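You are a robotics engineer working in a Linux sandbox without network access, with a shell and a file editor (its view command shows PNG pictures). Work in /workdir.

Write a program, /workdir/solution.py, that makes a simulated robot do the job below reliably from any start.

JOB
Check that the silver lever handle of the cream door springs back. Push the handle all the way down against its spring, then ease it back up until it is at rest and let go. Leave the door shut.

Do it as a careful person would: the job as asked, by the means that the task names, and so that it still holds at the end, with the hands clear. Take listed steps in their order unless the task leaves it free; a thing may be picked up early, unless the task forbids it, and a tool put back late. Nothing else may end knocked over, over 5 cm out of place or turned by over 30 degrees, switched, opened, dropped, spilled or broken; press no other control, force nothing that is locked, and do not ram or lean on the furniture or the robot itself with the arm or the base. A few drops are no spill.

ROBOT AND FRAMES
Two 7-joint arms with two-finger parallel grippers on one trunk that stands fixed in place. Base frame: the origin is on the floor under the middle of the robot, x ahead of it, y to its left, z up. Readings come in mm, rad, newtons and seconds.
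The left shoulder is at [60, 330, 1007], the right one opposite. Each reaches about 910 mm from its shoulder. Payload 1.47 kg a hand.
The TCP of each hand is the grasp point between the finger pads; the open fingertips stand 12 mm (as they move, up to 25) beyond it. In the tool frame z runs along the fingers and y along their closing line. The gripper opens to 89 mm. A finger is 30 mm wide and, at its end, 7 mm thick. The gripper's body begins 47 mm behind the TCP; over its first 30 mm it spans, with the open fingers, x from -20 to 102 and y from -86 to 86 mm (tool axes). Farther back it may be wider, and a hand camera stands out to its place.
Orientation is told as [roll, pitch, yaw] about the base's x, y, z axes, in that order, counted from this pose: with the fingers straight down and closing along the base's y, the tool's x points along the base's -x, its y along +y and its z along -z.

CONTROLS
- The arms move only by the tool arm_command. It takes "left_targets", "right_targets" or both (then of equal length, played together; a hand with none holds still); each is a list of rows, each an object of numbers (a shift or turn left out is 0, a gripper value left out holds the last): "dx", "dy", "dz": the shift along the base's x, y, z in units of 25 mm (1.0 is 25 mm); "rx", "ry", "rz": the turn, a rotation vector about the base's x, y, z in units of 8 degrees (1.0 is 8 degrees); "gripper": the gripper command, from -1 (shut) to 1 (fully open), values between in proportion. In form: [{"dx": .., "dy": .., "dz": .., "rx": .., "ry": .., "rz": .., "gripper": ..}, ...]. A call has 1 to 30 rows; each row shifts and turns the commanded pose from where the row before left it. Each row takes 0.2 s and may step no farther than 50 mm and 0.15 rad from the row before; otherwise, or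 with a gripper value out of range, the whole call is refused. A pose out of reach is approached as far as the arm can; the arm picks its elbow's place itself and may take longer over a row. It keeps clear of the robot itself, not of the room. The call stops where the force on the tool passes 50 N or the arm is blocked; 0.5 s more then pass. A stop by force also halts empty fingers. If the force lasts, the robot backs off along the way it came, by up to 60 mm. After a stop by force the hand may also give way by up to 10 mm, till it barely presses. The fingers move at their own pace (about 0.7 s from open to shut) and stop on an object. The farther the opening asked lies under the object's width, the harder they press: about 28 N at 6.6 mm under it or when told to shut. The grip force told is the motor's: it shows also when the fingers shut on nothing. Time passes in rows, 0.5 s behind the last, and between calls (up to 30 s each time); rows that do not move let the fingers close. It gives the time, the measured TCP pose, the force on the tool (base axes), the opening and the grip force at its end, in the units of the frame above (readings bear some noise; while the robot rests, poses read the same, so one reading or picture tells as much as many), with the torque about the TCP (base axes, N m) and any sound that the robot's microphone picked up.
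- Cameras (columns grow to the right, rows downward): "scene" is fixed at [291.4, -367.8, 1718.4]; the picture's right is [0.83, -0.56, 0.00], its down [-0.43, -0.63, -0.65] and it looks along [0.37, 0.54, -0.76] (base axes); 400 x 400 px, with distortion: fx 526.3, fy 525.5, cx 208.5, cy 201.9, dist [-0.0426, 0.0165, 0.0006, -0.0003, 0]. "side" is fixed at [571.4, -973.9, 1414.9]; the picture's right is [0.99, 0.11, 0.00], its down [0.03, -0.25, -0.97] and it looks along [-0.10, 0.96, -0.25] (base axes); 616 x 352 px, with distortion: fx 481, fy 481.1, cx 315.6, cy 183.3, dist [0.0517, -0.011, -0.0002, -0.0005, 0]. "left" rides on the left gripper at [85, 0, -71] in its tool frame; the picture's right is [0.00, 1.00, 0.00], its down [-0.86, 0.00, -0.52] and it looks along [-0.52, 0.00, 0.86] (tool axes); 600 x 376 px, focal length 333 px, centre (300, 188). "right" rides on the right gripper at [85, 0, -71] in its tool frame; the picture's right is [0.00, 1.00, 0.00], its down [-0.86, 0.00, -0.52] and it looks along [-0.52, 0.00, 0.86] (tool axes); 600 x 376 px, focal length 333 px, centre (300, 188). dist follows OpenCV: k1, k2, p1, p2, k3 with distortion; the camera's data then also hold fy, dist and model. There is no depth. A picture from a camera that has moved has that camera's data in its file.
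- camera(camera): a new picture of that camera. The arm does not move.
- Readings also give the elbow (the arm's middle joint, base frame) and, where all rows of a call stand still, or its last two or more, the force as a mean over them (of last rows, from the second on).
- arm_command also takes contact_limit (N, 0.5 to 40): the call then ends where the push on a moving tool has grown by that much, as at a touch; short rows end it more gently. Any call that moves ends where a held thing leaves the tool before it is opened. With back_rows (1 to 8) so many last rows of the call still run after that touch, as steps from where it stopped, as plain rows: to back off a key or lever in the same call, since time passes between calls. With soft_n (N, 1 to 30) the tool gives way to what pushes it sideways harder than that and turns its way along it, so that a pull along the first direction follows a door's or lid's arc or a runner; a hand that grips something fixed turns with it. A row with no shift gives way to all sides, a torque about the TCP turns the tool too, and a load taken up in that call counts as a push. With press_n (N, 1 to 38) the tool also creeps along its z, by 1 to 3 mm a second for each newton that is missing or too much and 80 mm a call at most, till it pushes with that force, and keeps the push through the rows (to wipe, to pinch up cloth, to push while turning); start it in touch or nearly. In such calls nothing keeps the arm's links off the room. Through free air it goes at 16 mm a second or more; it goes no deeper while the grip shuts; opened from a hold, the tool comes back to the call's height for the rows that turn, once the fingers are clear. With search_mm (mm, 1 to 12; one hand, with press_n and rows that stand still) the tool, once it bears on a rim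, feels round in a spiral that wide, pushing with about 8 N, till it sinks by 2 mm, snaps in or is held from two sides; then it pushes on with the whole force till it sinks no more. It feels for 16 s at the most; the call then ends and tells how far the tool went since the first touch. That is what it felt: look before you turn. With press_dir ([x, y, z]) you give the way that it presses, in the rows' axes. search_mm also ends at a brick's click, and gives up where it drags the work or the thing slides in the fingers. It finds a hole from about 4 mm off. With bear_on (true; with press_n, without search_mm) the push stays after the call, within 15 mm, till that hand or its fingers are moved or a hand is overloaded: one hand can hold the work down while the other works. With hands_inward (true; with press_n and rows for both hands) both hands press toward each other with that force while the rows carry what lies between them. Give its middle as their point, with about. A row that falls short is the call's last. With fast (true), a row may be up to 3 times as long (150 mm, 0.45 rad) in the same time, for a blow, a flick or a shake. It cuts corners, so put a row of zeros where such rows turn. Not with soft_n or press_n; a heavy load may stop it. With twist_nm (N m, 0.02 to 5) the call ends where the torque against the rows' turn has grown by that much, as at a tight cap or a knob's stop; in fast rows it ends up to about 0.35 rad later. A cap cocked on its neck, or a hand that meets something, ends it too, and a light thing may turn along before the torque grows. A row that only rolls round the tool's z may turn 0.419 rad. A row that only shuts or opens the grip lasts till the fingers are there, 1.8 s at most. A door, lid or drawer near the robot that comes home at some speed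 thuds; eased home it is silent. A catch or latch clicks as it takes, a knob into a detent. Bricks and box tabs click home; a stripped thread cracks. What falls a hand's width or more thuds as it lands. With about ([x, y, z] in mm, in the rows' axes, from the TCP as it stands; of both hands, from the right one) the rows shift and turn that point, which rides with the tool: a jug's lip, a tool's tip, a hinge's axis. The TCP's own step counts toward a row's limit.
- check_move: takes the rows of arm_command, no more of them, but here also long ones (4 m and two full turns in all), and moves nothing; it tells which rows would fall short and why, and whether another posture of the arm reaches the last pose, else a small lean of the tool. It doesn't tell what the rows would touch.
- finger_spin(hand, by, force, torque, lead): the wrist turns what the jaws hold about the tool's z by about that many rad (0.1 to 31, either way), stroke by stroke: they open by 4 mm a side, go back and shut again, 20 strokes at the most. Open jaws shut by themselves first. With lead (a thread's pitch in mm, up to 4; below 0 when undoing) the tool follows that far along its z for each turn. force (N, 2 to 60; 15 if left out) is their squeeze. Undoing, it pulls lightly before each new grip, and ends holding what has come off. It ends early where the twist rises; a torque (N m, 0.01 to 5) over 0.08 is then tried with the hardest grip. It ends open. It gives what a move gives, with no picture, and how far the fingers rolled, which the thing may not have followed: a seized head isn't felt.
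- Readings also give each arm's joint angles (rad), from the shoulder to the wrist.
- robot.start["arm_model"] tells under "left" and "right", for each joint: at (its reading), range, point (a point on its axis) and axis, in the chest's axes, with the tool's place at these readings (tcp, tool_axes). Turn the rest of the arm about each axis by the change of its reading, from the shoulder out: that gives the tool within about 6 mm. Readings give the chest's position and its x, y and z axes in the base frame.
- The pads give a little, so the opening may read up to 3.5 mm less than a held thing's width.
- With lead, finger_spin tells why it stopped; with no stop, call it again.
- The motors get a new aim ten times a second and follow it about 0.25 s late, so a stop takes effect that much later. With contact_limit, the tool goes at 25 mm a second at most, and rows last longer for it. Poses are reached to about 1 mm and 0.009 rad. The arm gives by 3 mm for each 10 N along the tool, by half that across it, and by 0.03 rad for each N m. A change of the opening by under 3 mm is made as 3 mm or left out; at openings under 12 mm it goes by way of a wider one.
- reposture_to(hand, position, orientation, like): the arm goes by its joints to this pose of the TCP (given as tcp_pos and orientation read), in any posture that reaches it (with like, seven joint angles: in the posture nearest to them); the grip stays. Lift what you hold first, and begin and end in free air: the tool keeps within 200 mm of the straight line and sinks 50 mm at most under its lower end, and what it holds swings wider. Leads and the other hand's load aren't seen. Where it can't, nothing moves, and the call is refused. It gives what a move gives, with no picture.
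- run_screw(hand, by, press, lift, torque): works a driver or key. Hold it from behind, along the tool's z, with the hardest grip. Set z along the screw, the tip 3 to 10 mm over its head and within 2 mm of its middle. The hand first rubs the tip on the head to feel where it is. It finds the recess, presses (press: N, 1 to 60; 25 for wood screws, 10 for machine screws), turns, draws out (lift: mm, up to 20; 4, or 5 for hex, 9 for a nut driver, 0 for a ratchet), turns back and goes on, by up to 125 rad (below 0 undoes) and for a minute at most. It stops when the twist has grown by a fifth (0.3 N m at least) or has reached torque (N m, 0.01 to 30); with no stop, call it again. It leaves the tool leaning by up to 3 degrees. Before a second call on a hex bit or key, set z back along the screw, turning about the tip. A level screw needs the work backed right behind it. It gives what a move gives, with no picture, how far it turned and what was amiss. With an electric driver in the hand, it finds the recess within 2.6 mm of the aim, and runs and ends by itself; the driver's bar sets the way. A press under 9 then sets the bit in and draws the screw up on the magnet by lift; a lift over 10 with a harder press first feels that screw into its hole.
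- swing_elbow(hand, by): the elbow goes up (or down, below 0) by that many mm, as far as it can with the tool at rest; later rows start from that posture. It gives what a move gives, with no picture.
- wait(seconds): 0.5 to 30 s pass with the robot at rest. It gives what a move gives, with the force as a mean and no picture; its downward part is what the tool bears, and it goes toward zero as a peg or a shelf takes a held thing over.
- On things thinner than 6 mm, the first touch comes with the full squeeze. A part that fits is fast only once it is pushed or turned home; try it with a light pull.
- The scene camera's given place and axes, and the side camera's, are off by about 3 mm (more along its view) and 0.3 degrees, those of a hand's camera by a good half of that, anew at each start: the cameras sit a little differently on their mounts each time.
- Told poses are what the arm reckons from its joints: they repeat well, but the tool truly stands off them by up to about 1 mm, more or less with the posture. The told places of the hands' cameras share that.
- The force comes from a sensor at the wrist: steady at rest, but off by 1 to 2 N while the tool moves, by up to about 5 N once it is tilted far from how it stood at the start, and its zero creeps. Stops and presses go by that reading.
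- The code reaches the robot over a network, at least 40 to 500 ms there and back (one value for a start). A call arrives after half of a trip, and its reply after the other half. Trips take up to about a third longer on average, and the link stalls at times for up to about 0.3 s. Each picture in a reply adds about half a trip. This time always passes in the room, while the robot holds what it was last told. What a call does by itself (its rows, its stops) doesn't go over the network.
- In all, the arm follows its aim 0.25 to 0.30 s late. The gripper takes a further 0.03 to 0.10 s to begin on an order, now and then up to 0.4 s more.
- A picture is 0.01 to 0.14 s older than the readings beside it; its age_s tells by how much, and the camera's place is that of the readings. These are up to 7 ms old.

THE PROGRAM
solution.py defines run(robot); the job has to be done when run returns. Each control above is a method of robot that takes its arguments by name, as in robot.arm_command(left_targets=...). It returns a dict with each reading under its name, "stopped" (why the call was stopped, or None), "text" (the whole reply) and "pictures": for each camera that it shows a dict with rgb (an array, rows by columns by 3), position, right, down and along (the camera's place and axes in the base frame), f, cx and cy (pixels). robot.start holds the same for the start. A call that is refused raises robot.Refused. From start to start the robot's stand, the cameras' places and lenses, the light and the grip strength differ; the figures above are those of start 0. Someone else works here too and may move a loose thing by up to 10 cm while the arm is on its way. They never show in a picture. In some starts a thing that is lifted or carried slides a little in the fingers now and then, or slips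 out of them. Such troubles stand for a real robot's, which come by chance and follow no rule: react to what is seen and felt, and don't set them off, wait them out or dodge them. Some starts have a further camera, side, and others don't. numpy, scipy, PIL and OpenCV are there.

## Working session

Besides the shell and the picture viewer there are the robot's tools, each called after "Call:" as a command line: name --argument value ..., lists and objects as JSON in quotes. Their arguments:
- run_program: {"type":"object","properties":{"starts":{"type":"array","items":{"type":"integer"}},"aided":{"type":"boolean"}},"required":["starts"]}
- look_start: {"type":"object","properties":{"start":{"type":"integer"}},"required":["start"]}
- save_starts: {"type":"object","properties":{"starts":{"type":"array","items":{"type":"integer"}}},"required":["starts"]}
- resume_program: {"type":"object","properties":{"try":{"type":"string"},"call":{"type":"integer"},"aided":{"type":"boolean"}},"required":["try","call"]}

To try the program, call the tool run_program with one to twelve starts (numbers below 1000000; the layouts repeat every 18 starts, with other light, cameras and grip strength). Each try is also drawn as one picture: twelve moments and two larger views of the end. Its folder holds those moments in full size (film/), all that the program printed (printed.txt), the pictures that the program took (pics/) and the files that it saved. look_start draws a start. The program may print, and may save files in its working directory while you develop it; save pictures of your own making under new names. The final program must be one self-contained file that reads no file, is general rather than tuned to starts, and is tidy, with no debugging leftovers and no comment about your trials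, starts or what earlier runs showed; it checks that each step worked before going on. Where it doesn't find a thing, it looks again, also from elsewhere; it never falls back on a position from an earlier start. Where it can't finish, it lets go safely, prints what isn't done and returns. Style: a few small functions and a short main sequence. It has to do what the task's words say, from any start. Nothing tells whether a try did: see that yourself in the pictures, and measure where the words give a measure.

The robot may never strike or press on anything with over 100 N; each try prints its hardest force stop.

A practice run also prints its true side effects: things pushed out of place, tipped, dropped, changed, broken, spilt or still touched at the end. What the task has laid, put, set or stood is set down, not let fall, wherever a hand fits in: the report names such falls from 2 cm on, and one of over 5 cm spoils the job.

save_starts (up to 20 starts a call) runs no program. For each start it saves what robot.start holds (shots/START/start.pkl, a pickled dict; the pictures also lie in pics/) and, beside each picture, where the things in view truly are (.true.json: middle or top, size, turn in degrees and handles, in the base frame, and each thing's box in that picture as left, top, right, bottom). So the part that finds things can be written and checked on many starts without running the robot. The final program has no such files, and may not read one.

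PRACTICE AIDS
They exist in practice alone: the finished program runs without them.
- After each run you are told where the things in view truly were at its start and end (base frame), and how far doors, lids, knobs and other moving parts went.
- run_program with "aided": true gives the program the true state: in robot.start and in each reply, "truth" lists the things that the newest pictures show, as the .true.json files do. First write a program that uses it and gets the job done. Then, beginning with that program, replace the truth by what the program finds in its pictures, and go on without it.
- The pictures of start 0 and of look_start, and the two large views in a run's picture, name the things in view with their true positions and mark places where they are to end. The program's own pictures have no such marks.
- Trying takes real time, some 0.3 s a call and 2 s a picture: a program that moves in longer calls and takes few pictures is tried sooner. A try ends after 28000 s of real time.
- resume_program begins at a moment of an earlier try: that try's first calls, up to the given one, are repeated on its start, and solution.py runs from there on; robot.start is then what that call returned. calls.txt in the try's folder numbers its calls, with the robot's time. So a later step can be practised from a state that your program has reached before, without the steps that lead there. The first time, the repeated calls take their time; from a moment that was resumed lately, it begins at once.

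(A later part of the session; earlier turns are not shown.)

View /workdir/m_scene.png

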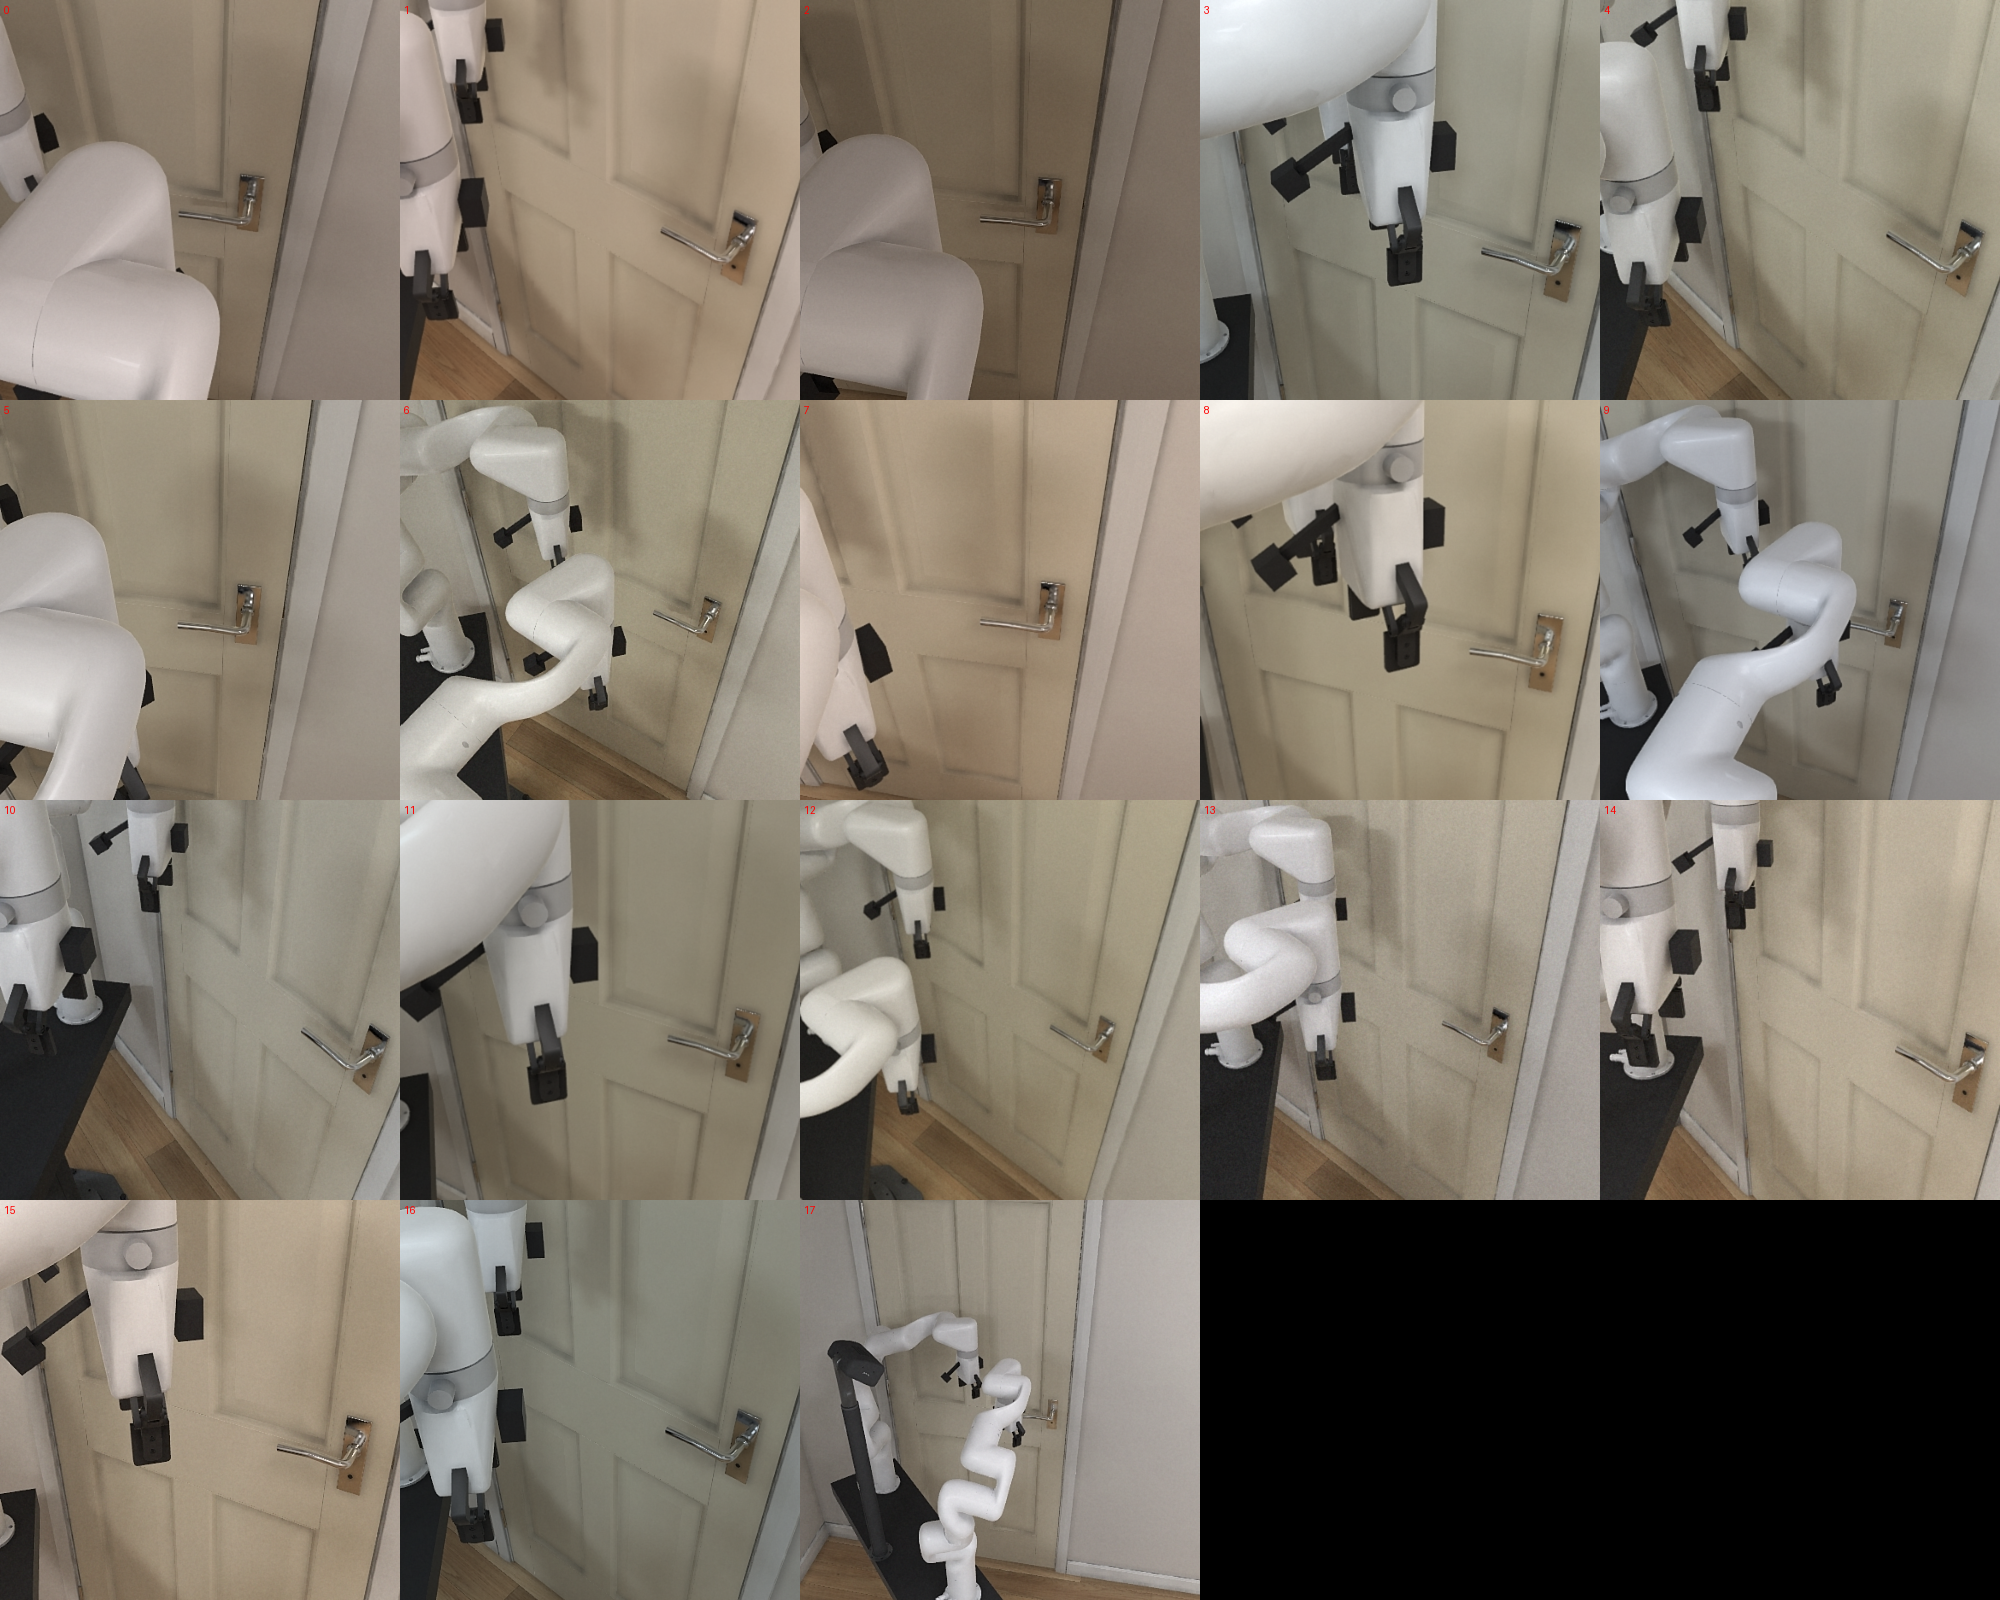

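View /workdir/m_side.png

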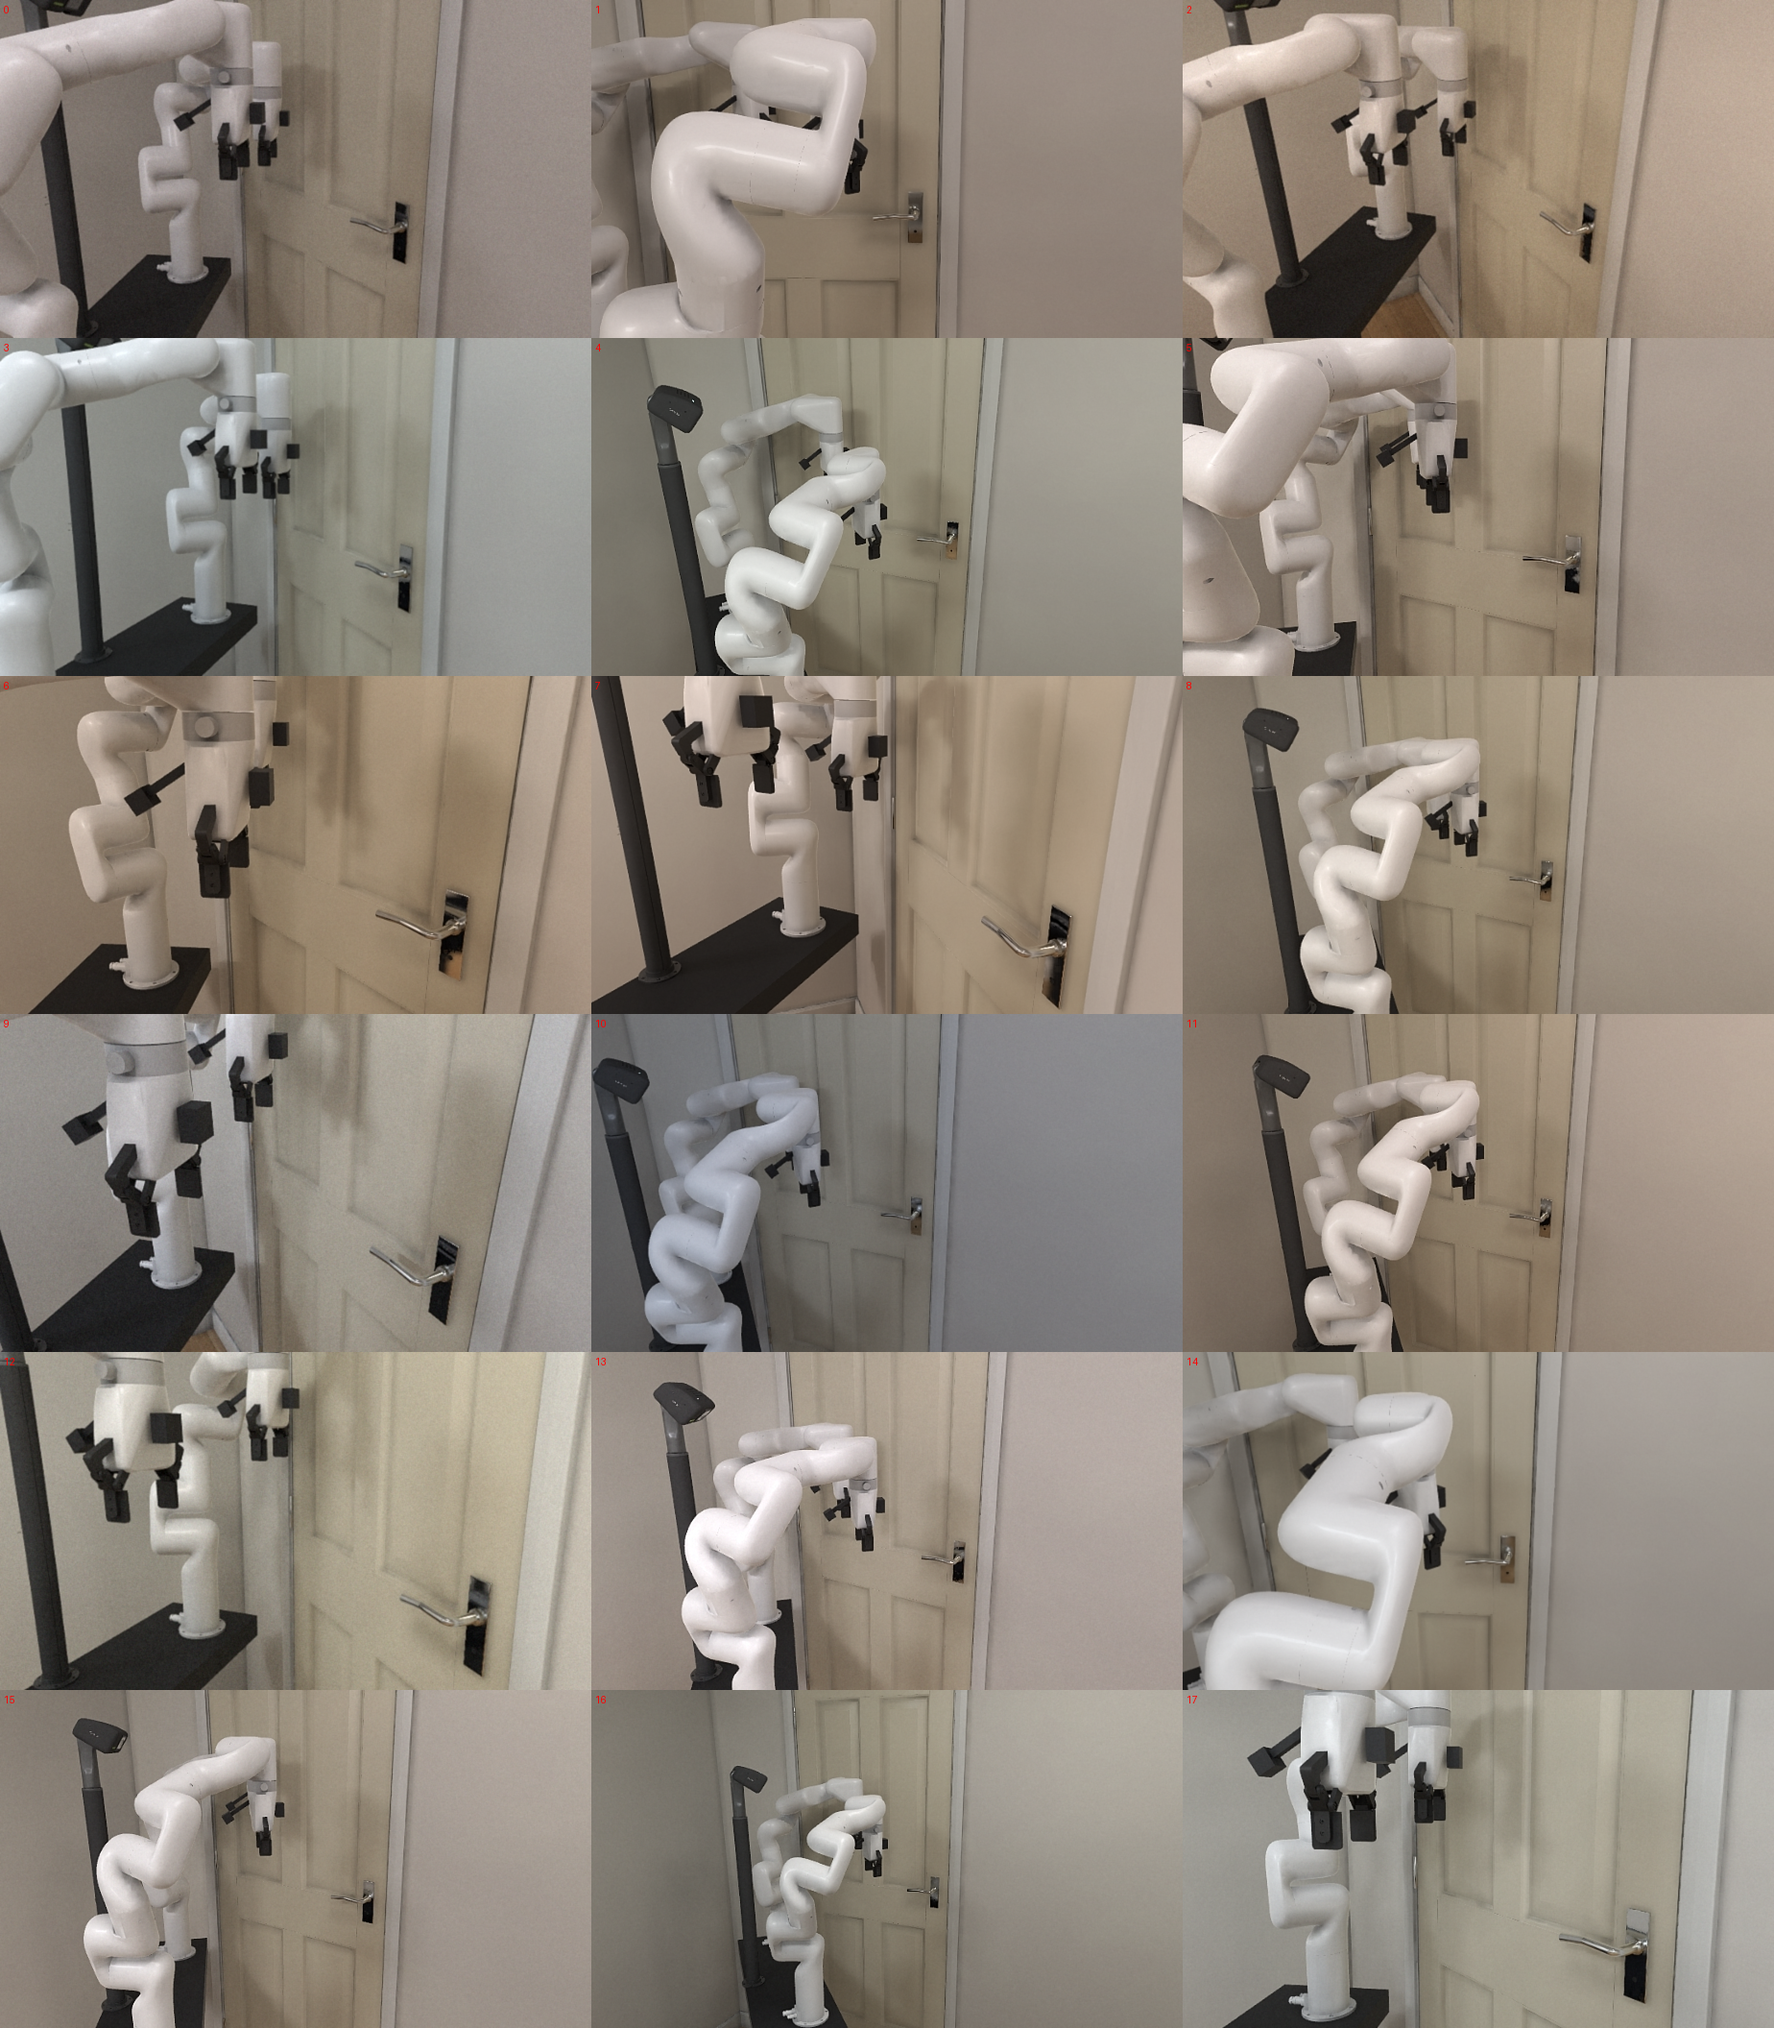

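View /workdir/m_left.png

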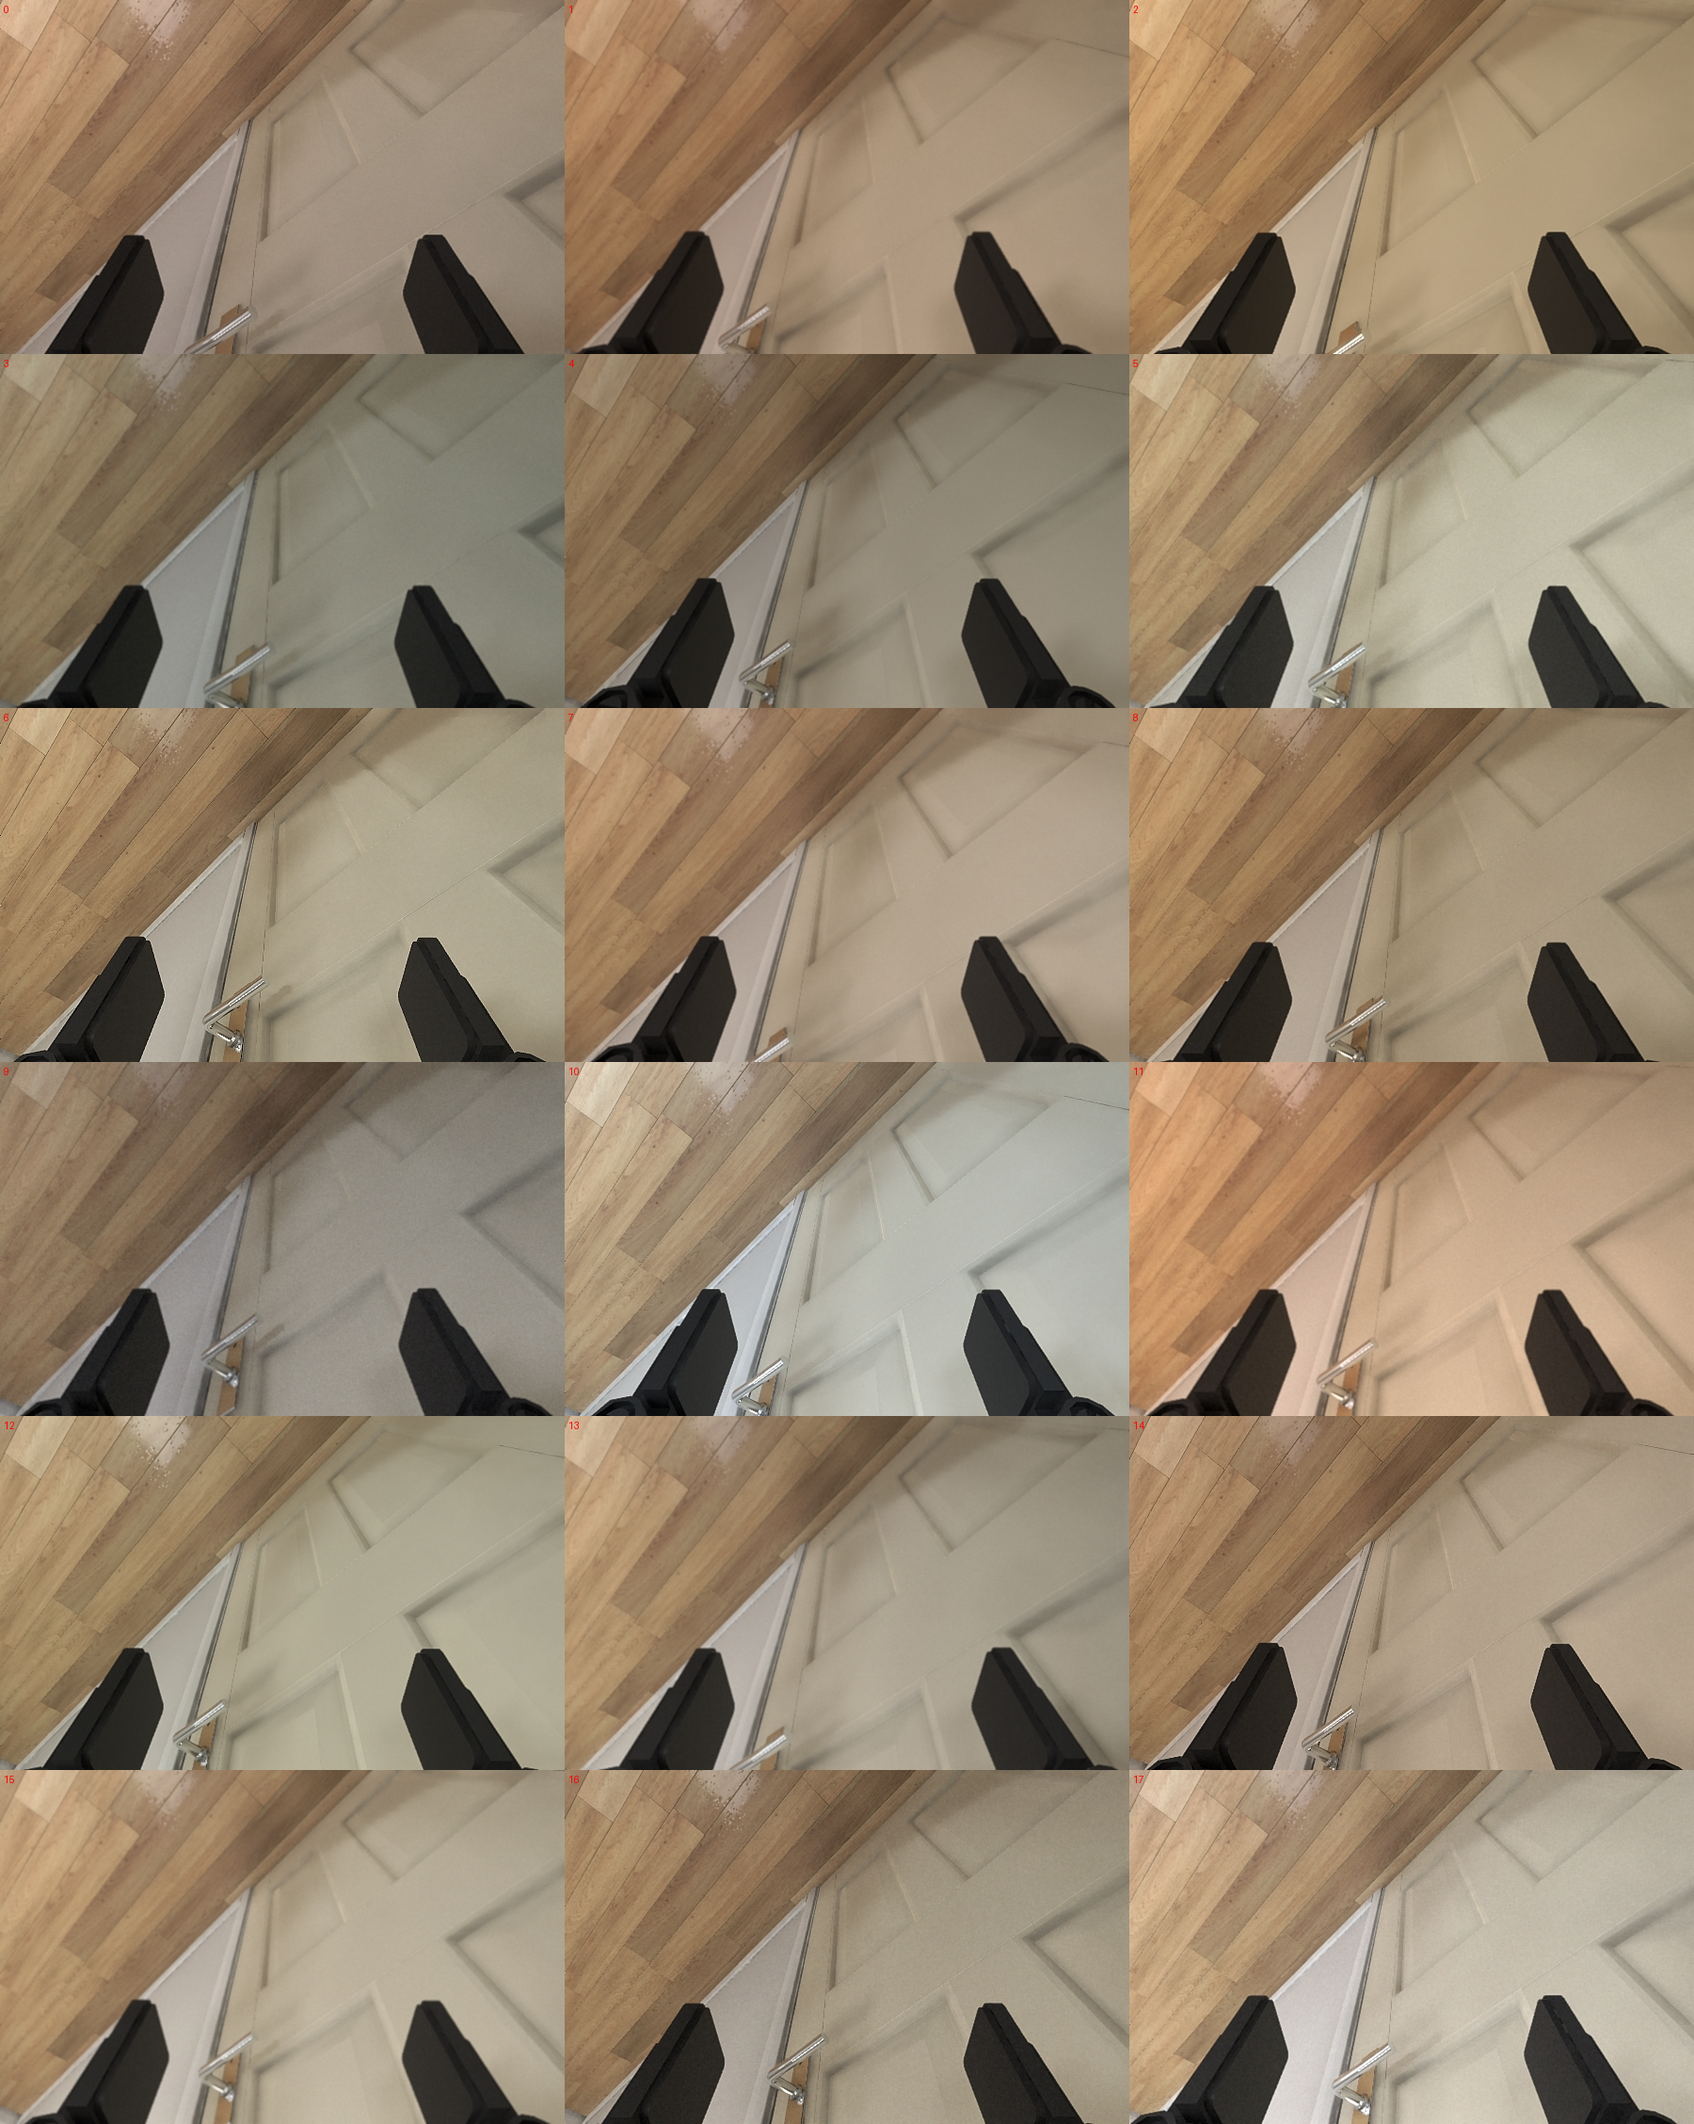

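View /workdir/m_right.png

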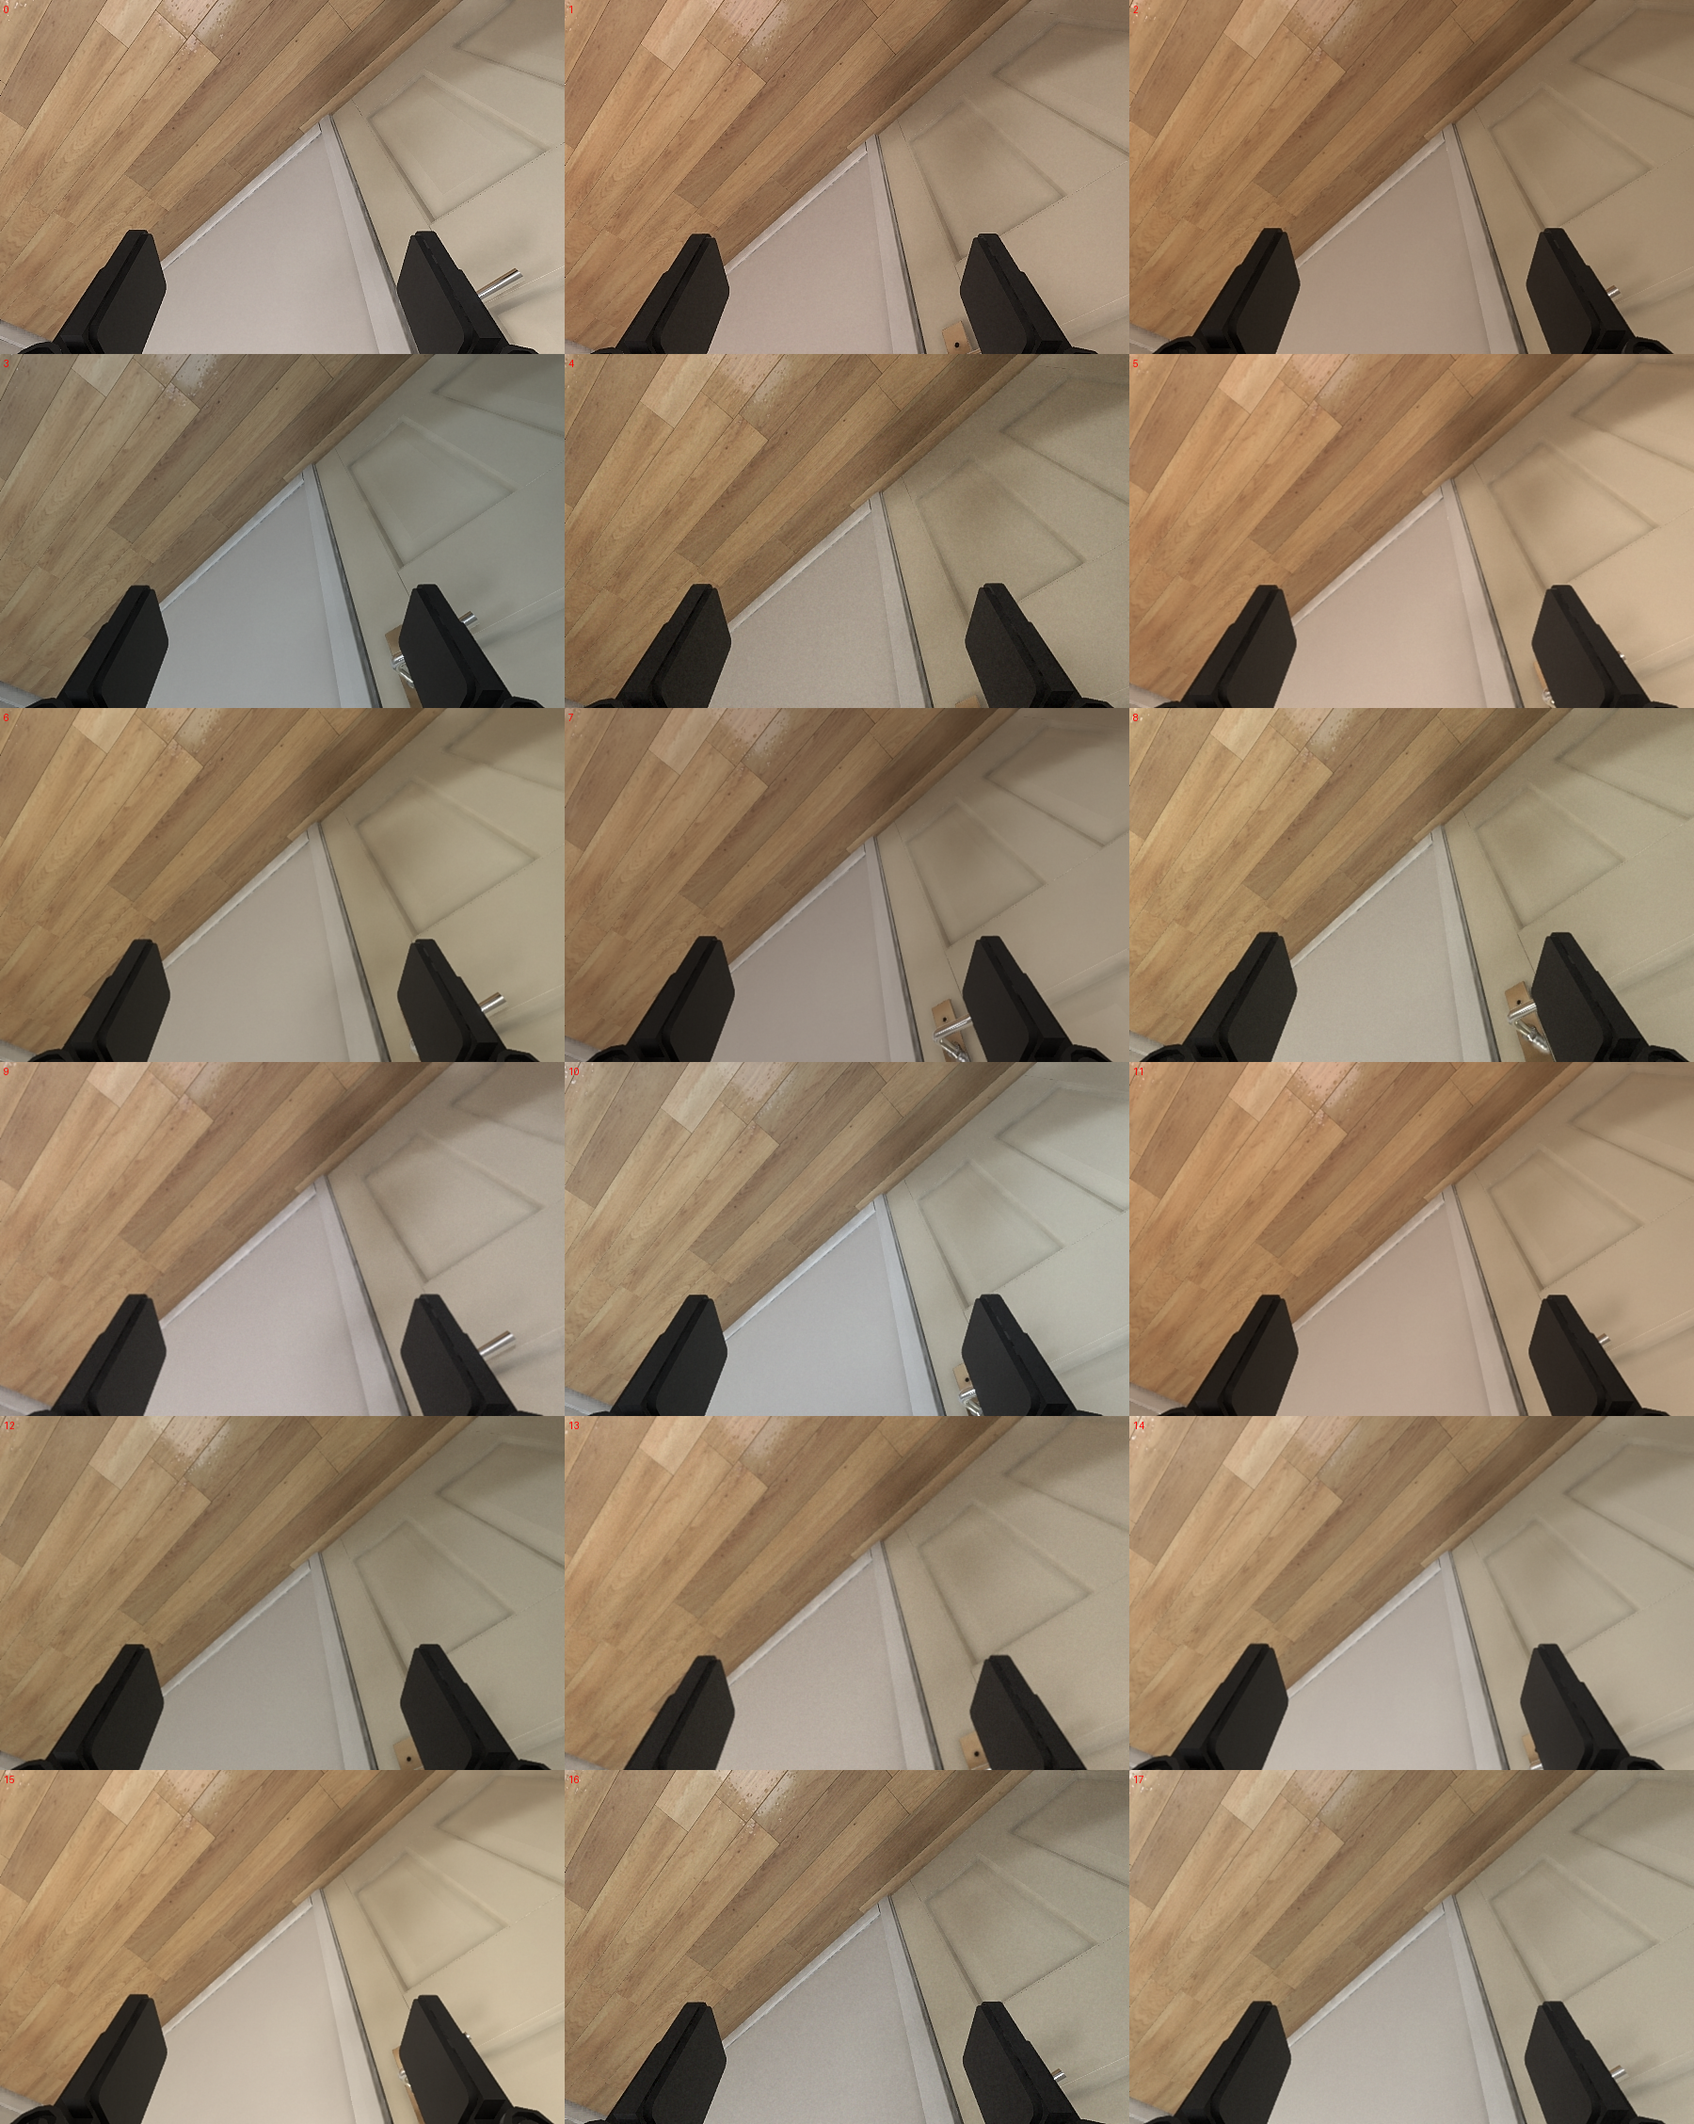

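Call:
save_starts --starts '[18,19,20,21,22,23,24,25,26,27,28,29,30,31,32,33,34,35]'

```text
shots/18: start.pkl, pics/000_scene.true.json, pics/000_right.true.json, pics/000_left.true.json, pics/000_side.true.json
shots/19: start.pkl, pics/000_scene.true.json, pics/000_right.true.json, pics/000_left.true.json, pics/000_side.true.json
shots/20: start.pkl, pics/000_scene.true.json, pics/000_right.true.json, pics/000_left.true.json, pics/000_side.true.json
shots/21: start.pkl, pics/000_scene.true.json, pics/000_right.true.json, pics/000_left.true.json, pics/000_side.true.json
shots/22: start.pkl, pics/000_scene.true.json, pics/000_right.true.json, pics/000_left.true.json, pics/000_side.true.json
shots/23: start.pkl, pics/000_scene.true.json, pics/000_right.true.json, pics/000_left.true.json, pics/000_side.true.json
shots/24: start.pkl, pics/000_scene.true.json, pics/000_right.true.json, pics/000_left.true.json, pics/000_side.true.json
shots/25: start.pkl, pics/000_scene.true.json, pics/000_right.true.json, pics/000_left.true.json, pics/000_side.true.json
shots/26: start.pkl, pics/000_scene.true.json, pics/000_right.true.json, pics/000_left.true.json, pics/000_side.true.json
shots/27: start.pkl, pics/000_scene.true.json, pics/000_right.true.json, pics/000_left.true.json, pics/000_side.true.json
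shots/28: start.pkl, pics/000_scene.true.json, pics/000_right.true.json, pics/000_left.true.json, pics/000_side.true.json
shots/29: start.pkl, pics/000_scene.true.json, pics/000_right.true.json, pics/000_left.true.json, pics/000_side.true.json
shots/30: start.pkl, pics/000_scene.true.json, pics/000_right.true.json, pics/000_left.true.json, pics/000_side.true.json
shots/31: start.pkl, pics/000_scene.true.json, pics/000_right.true.json, pics/000_left.true.json, pics/000_side.true.json
shots/32: start.pkl, pics/000_scene.true.json, pics/000_right.true.json, pics/000_left.true.json, pics/000_side.true.json
shots/33: start.pkl, pics/000_scene.true.json, pics/000_right.true.json, pics/000_left.true.json, pics/000_side.true.json
shots/34: start.pkl, pics/000_scene.true.json, pics/000_right.true.json, pics/000_left.true.json, pics/000_side.true.json
shots/35: start.pkl, pics/000_scene.true.json, pics/000_right.true.json, pics/000_left.true.json, pics/000_side.true.json
```

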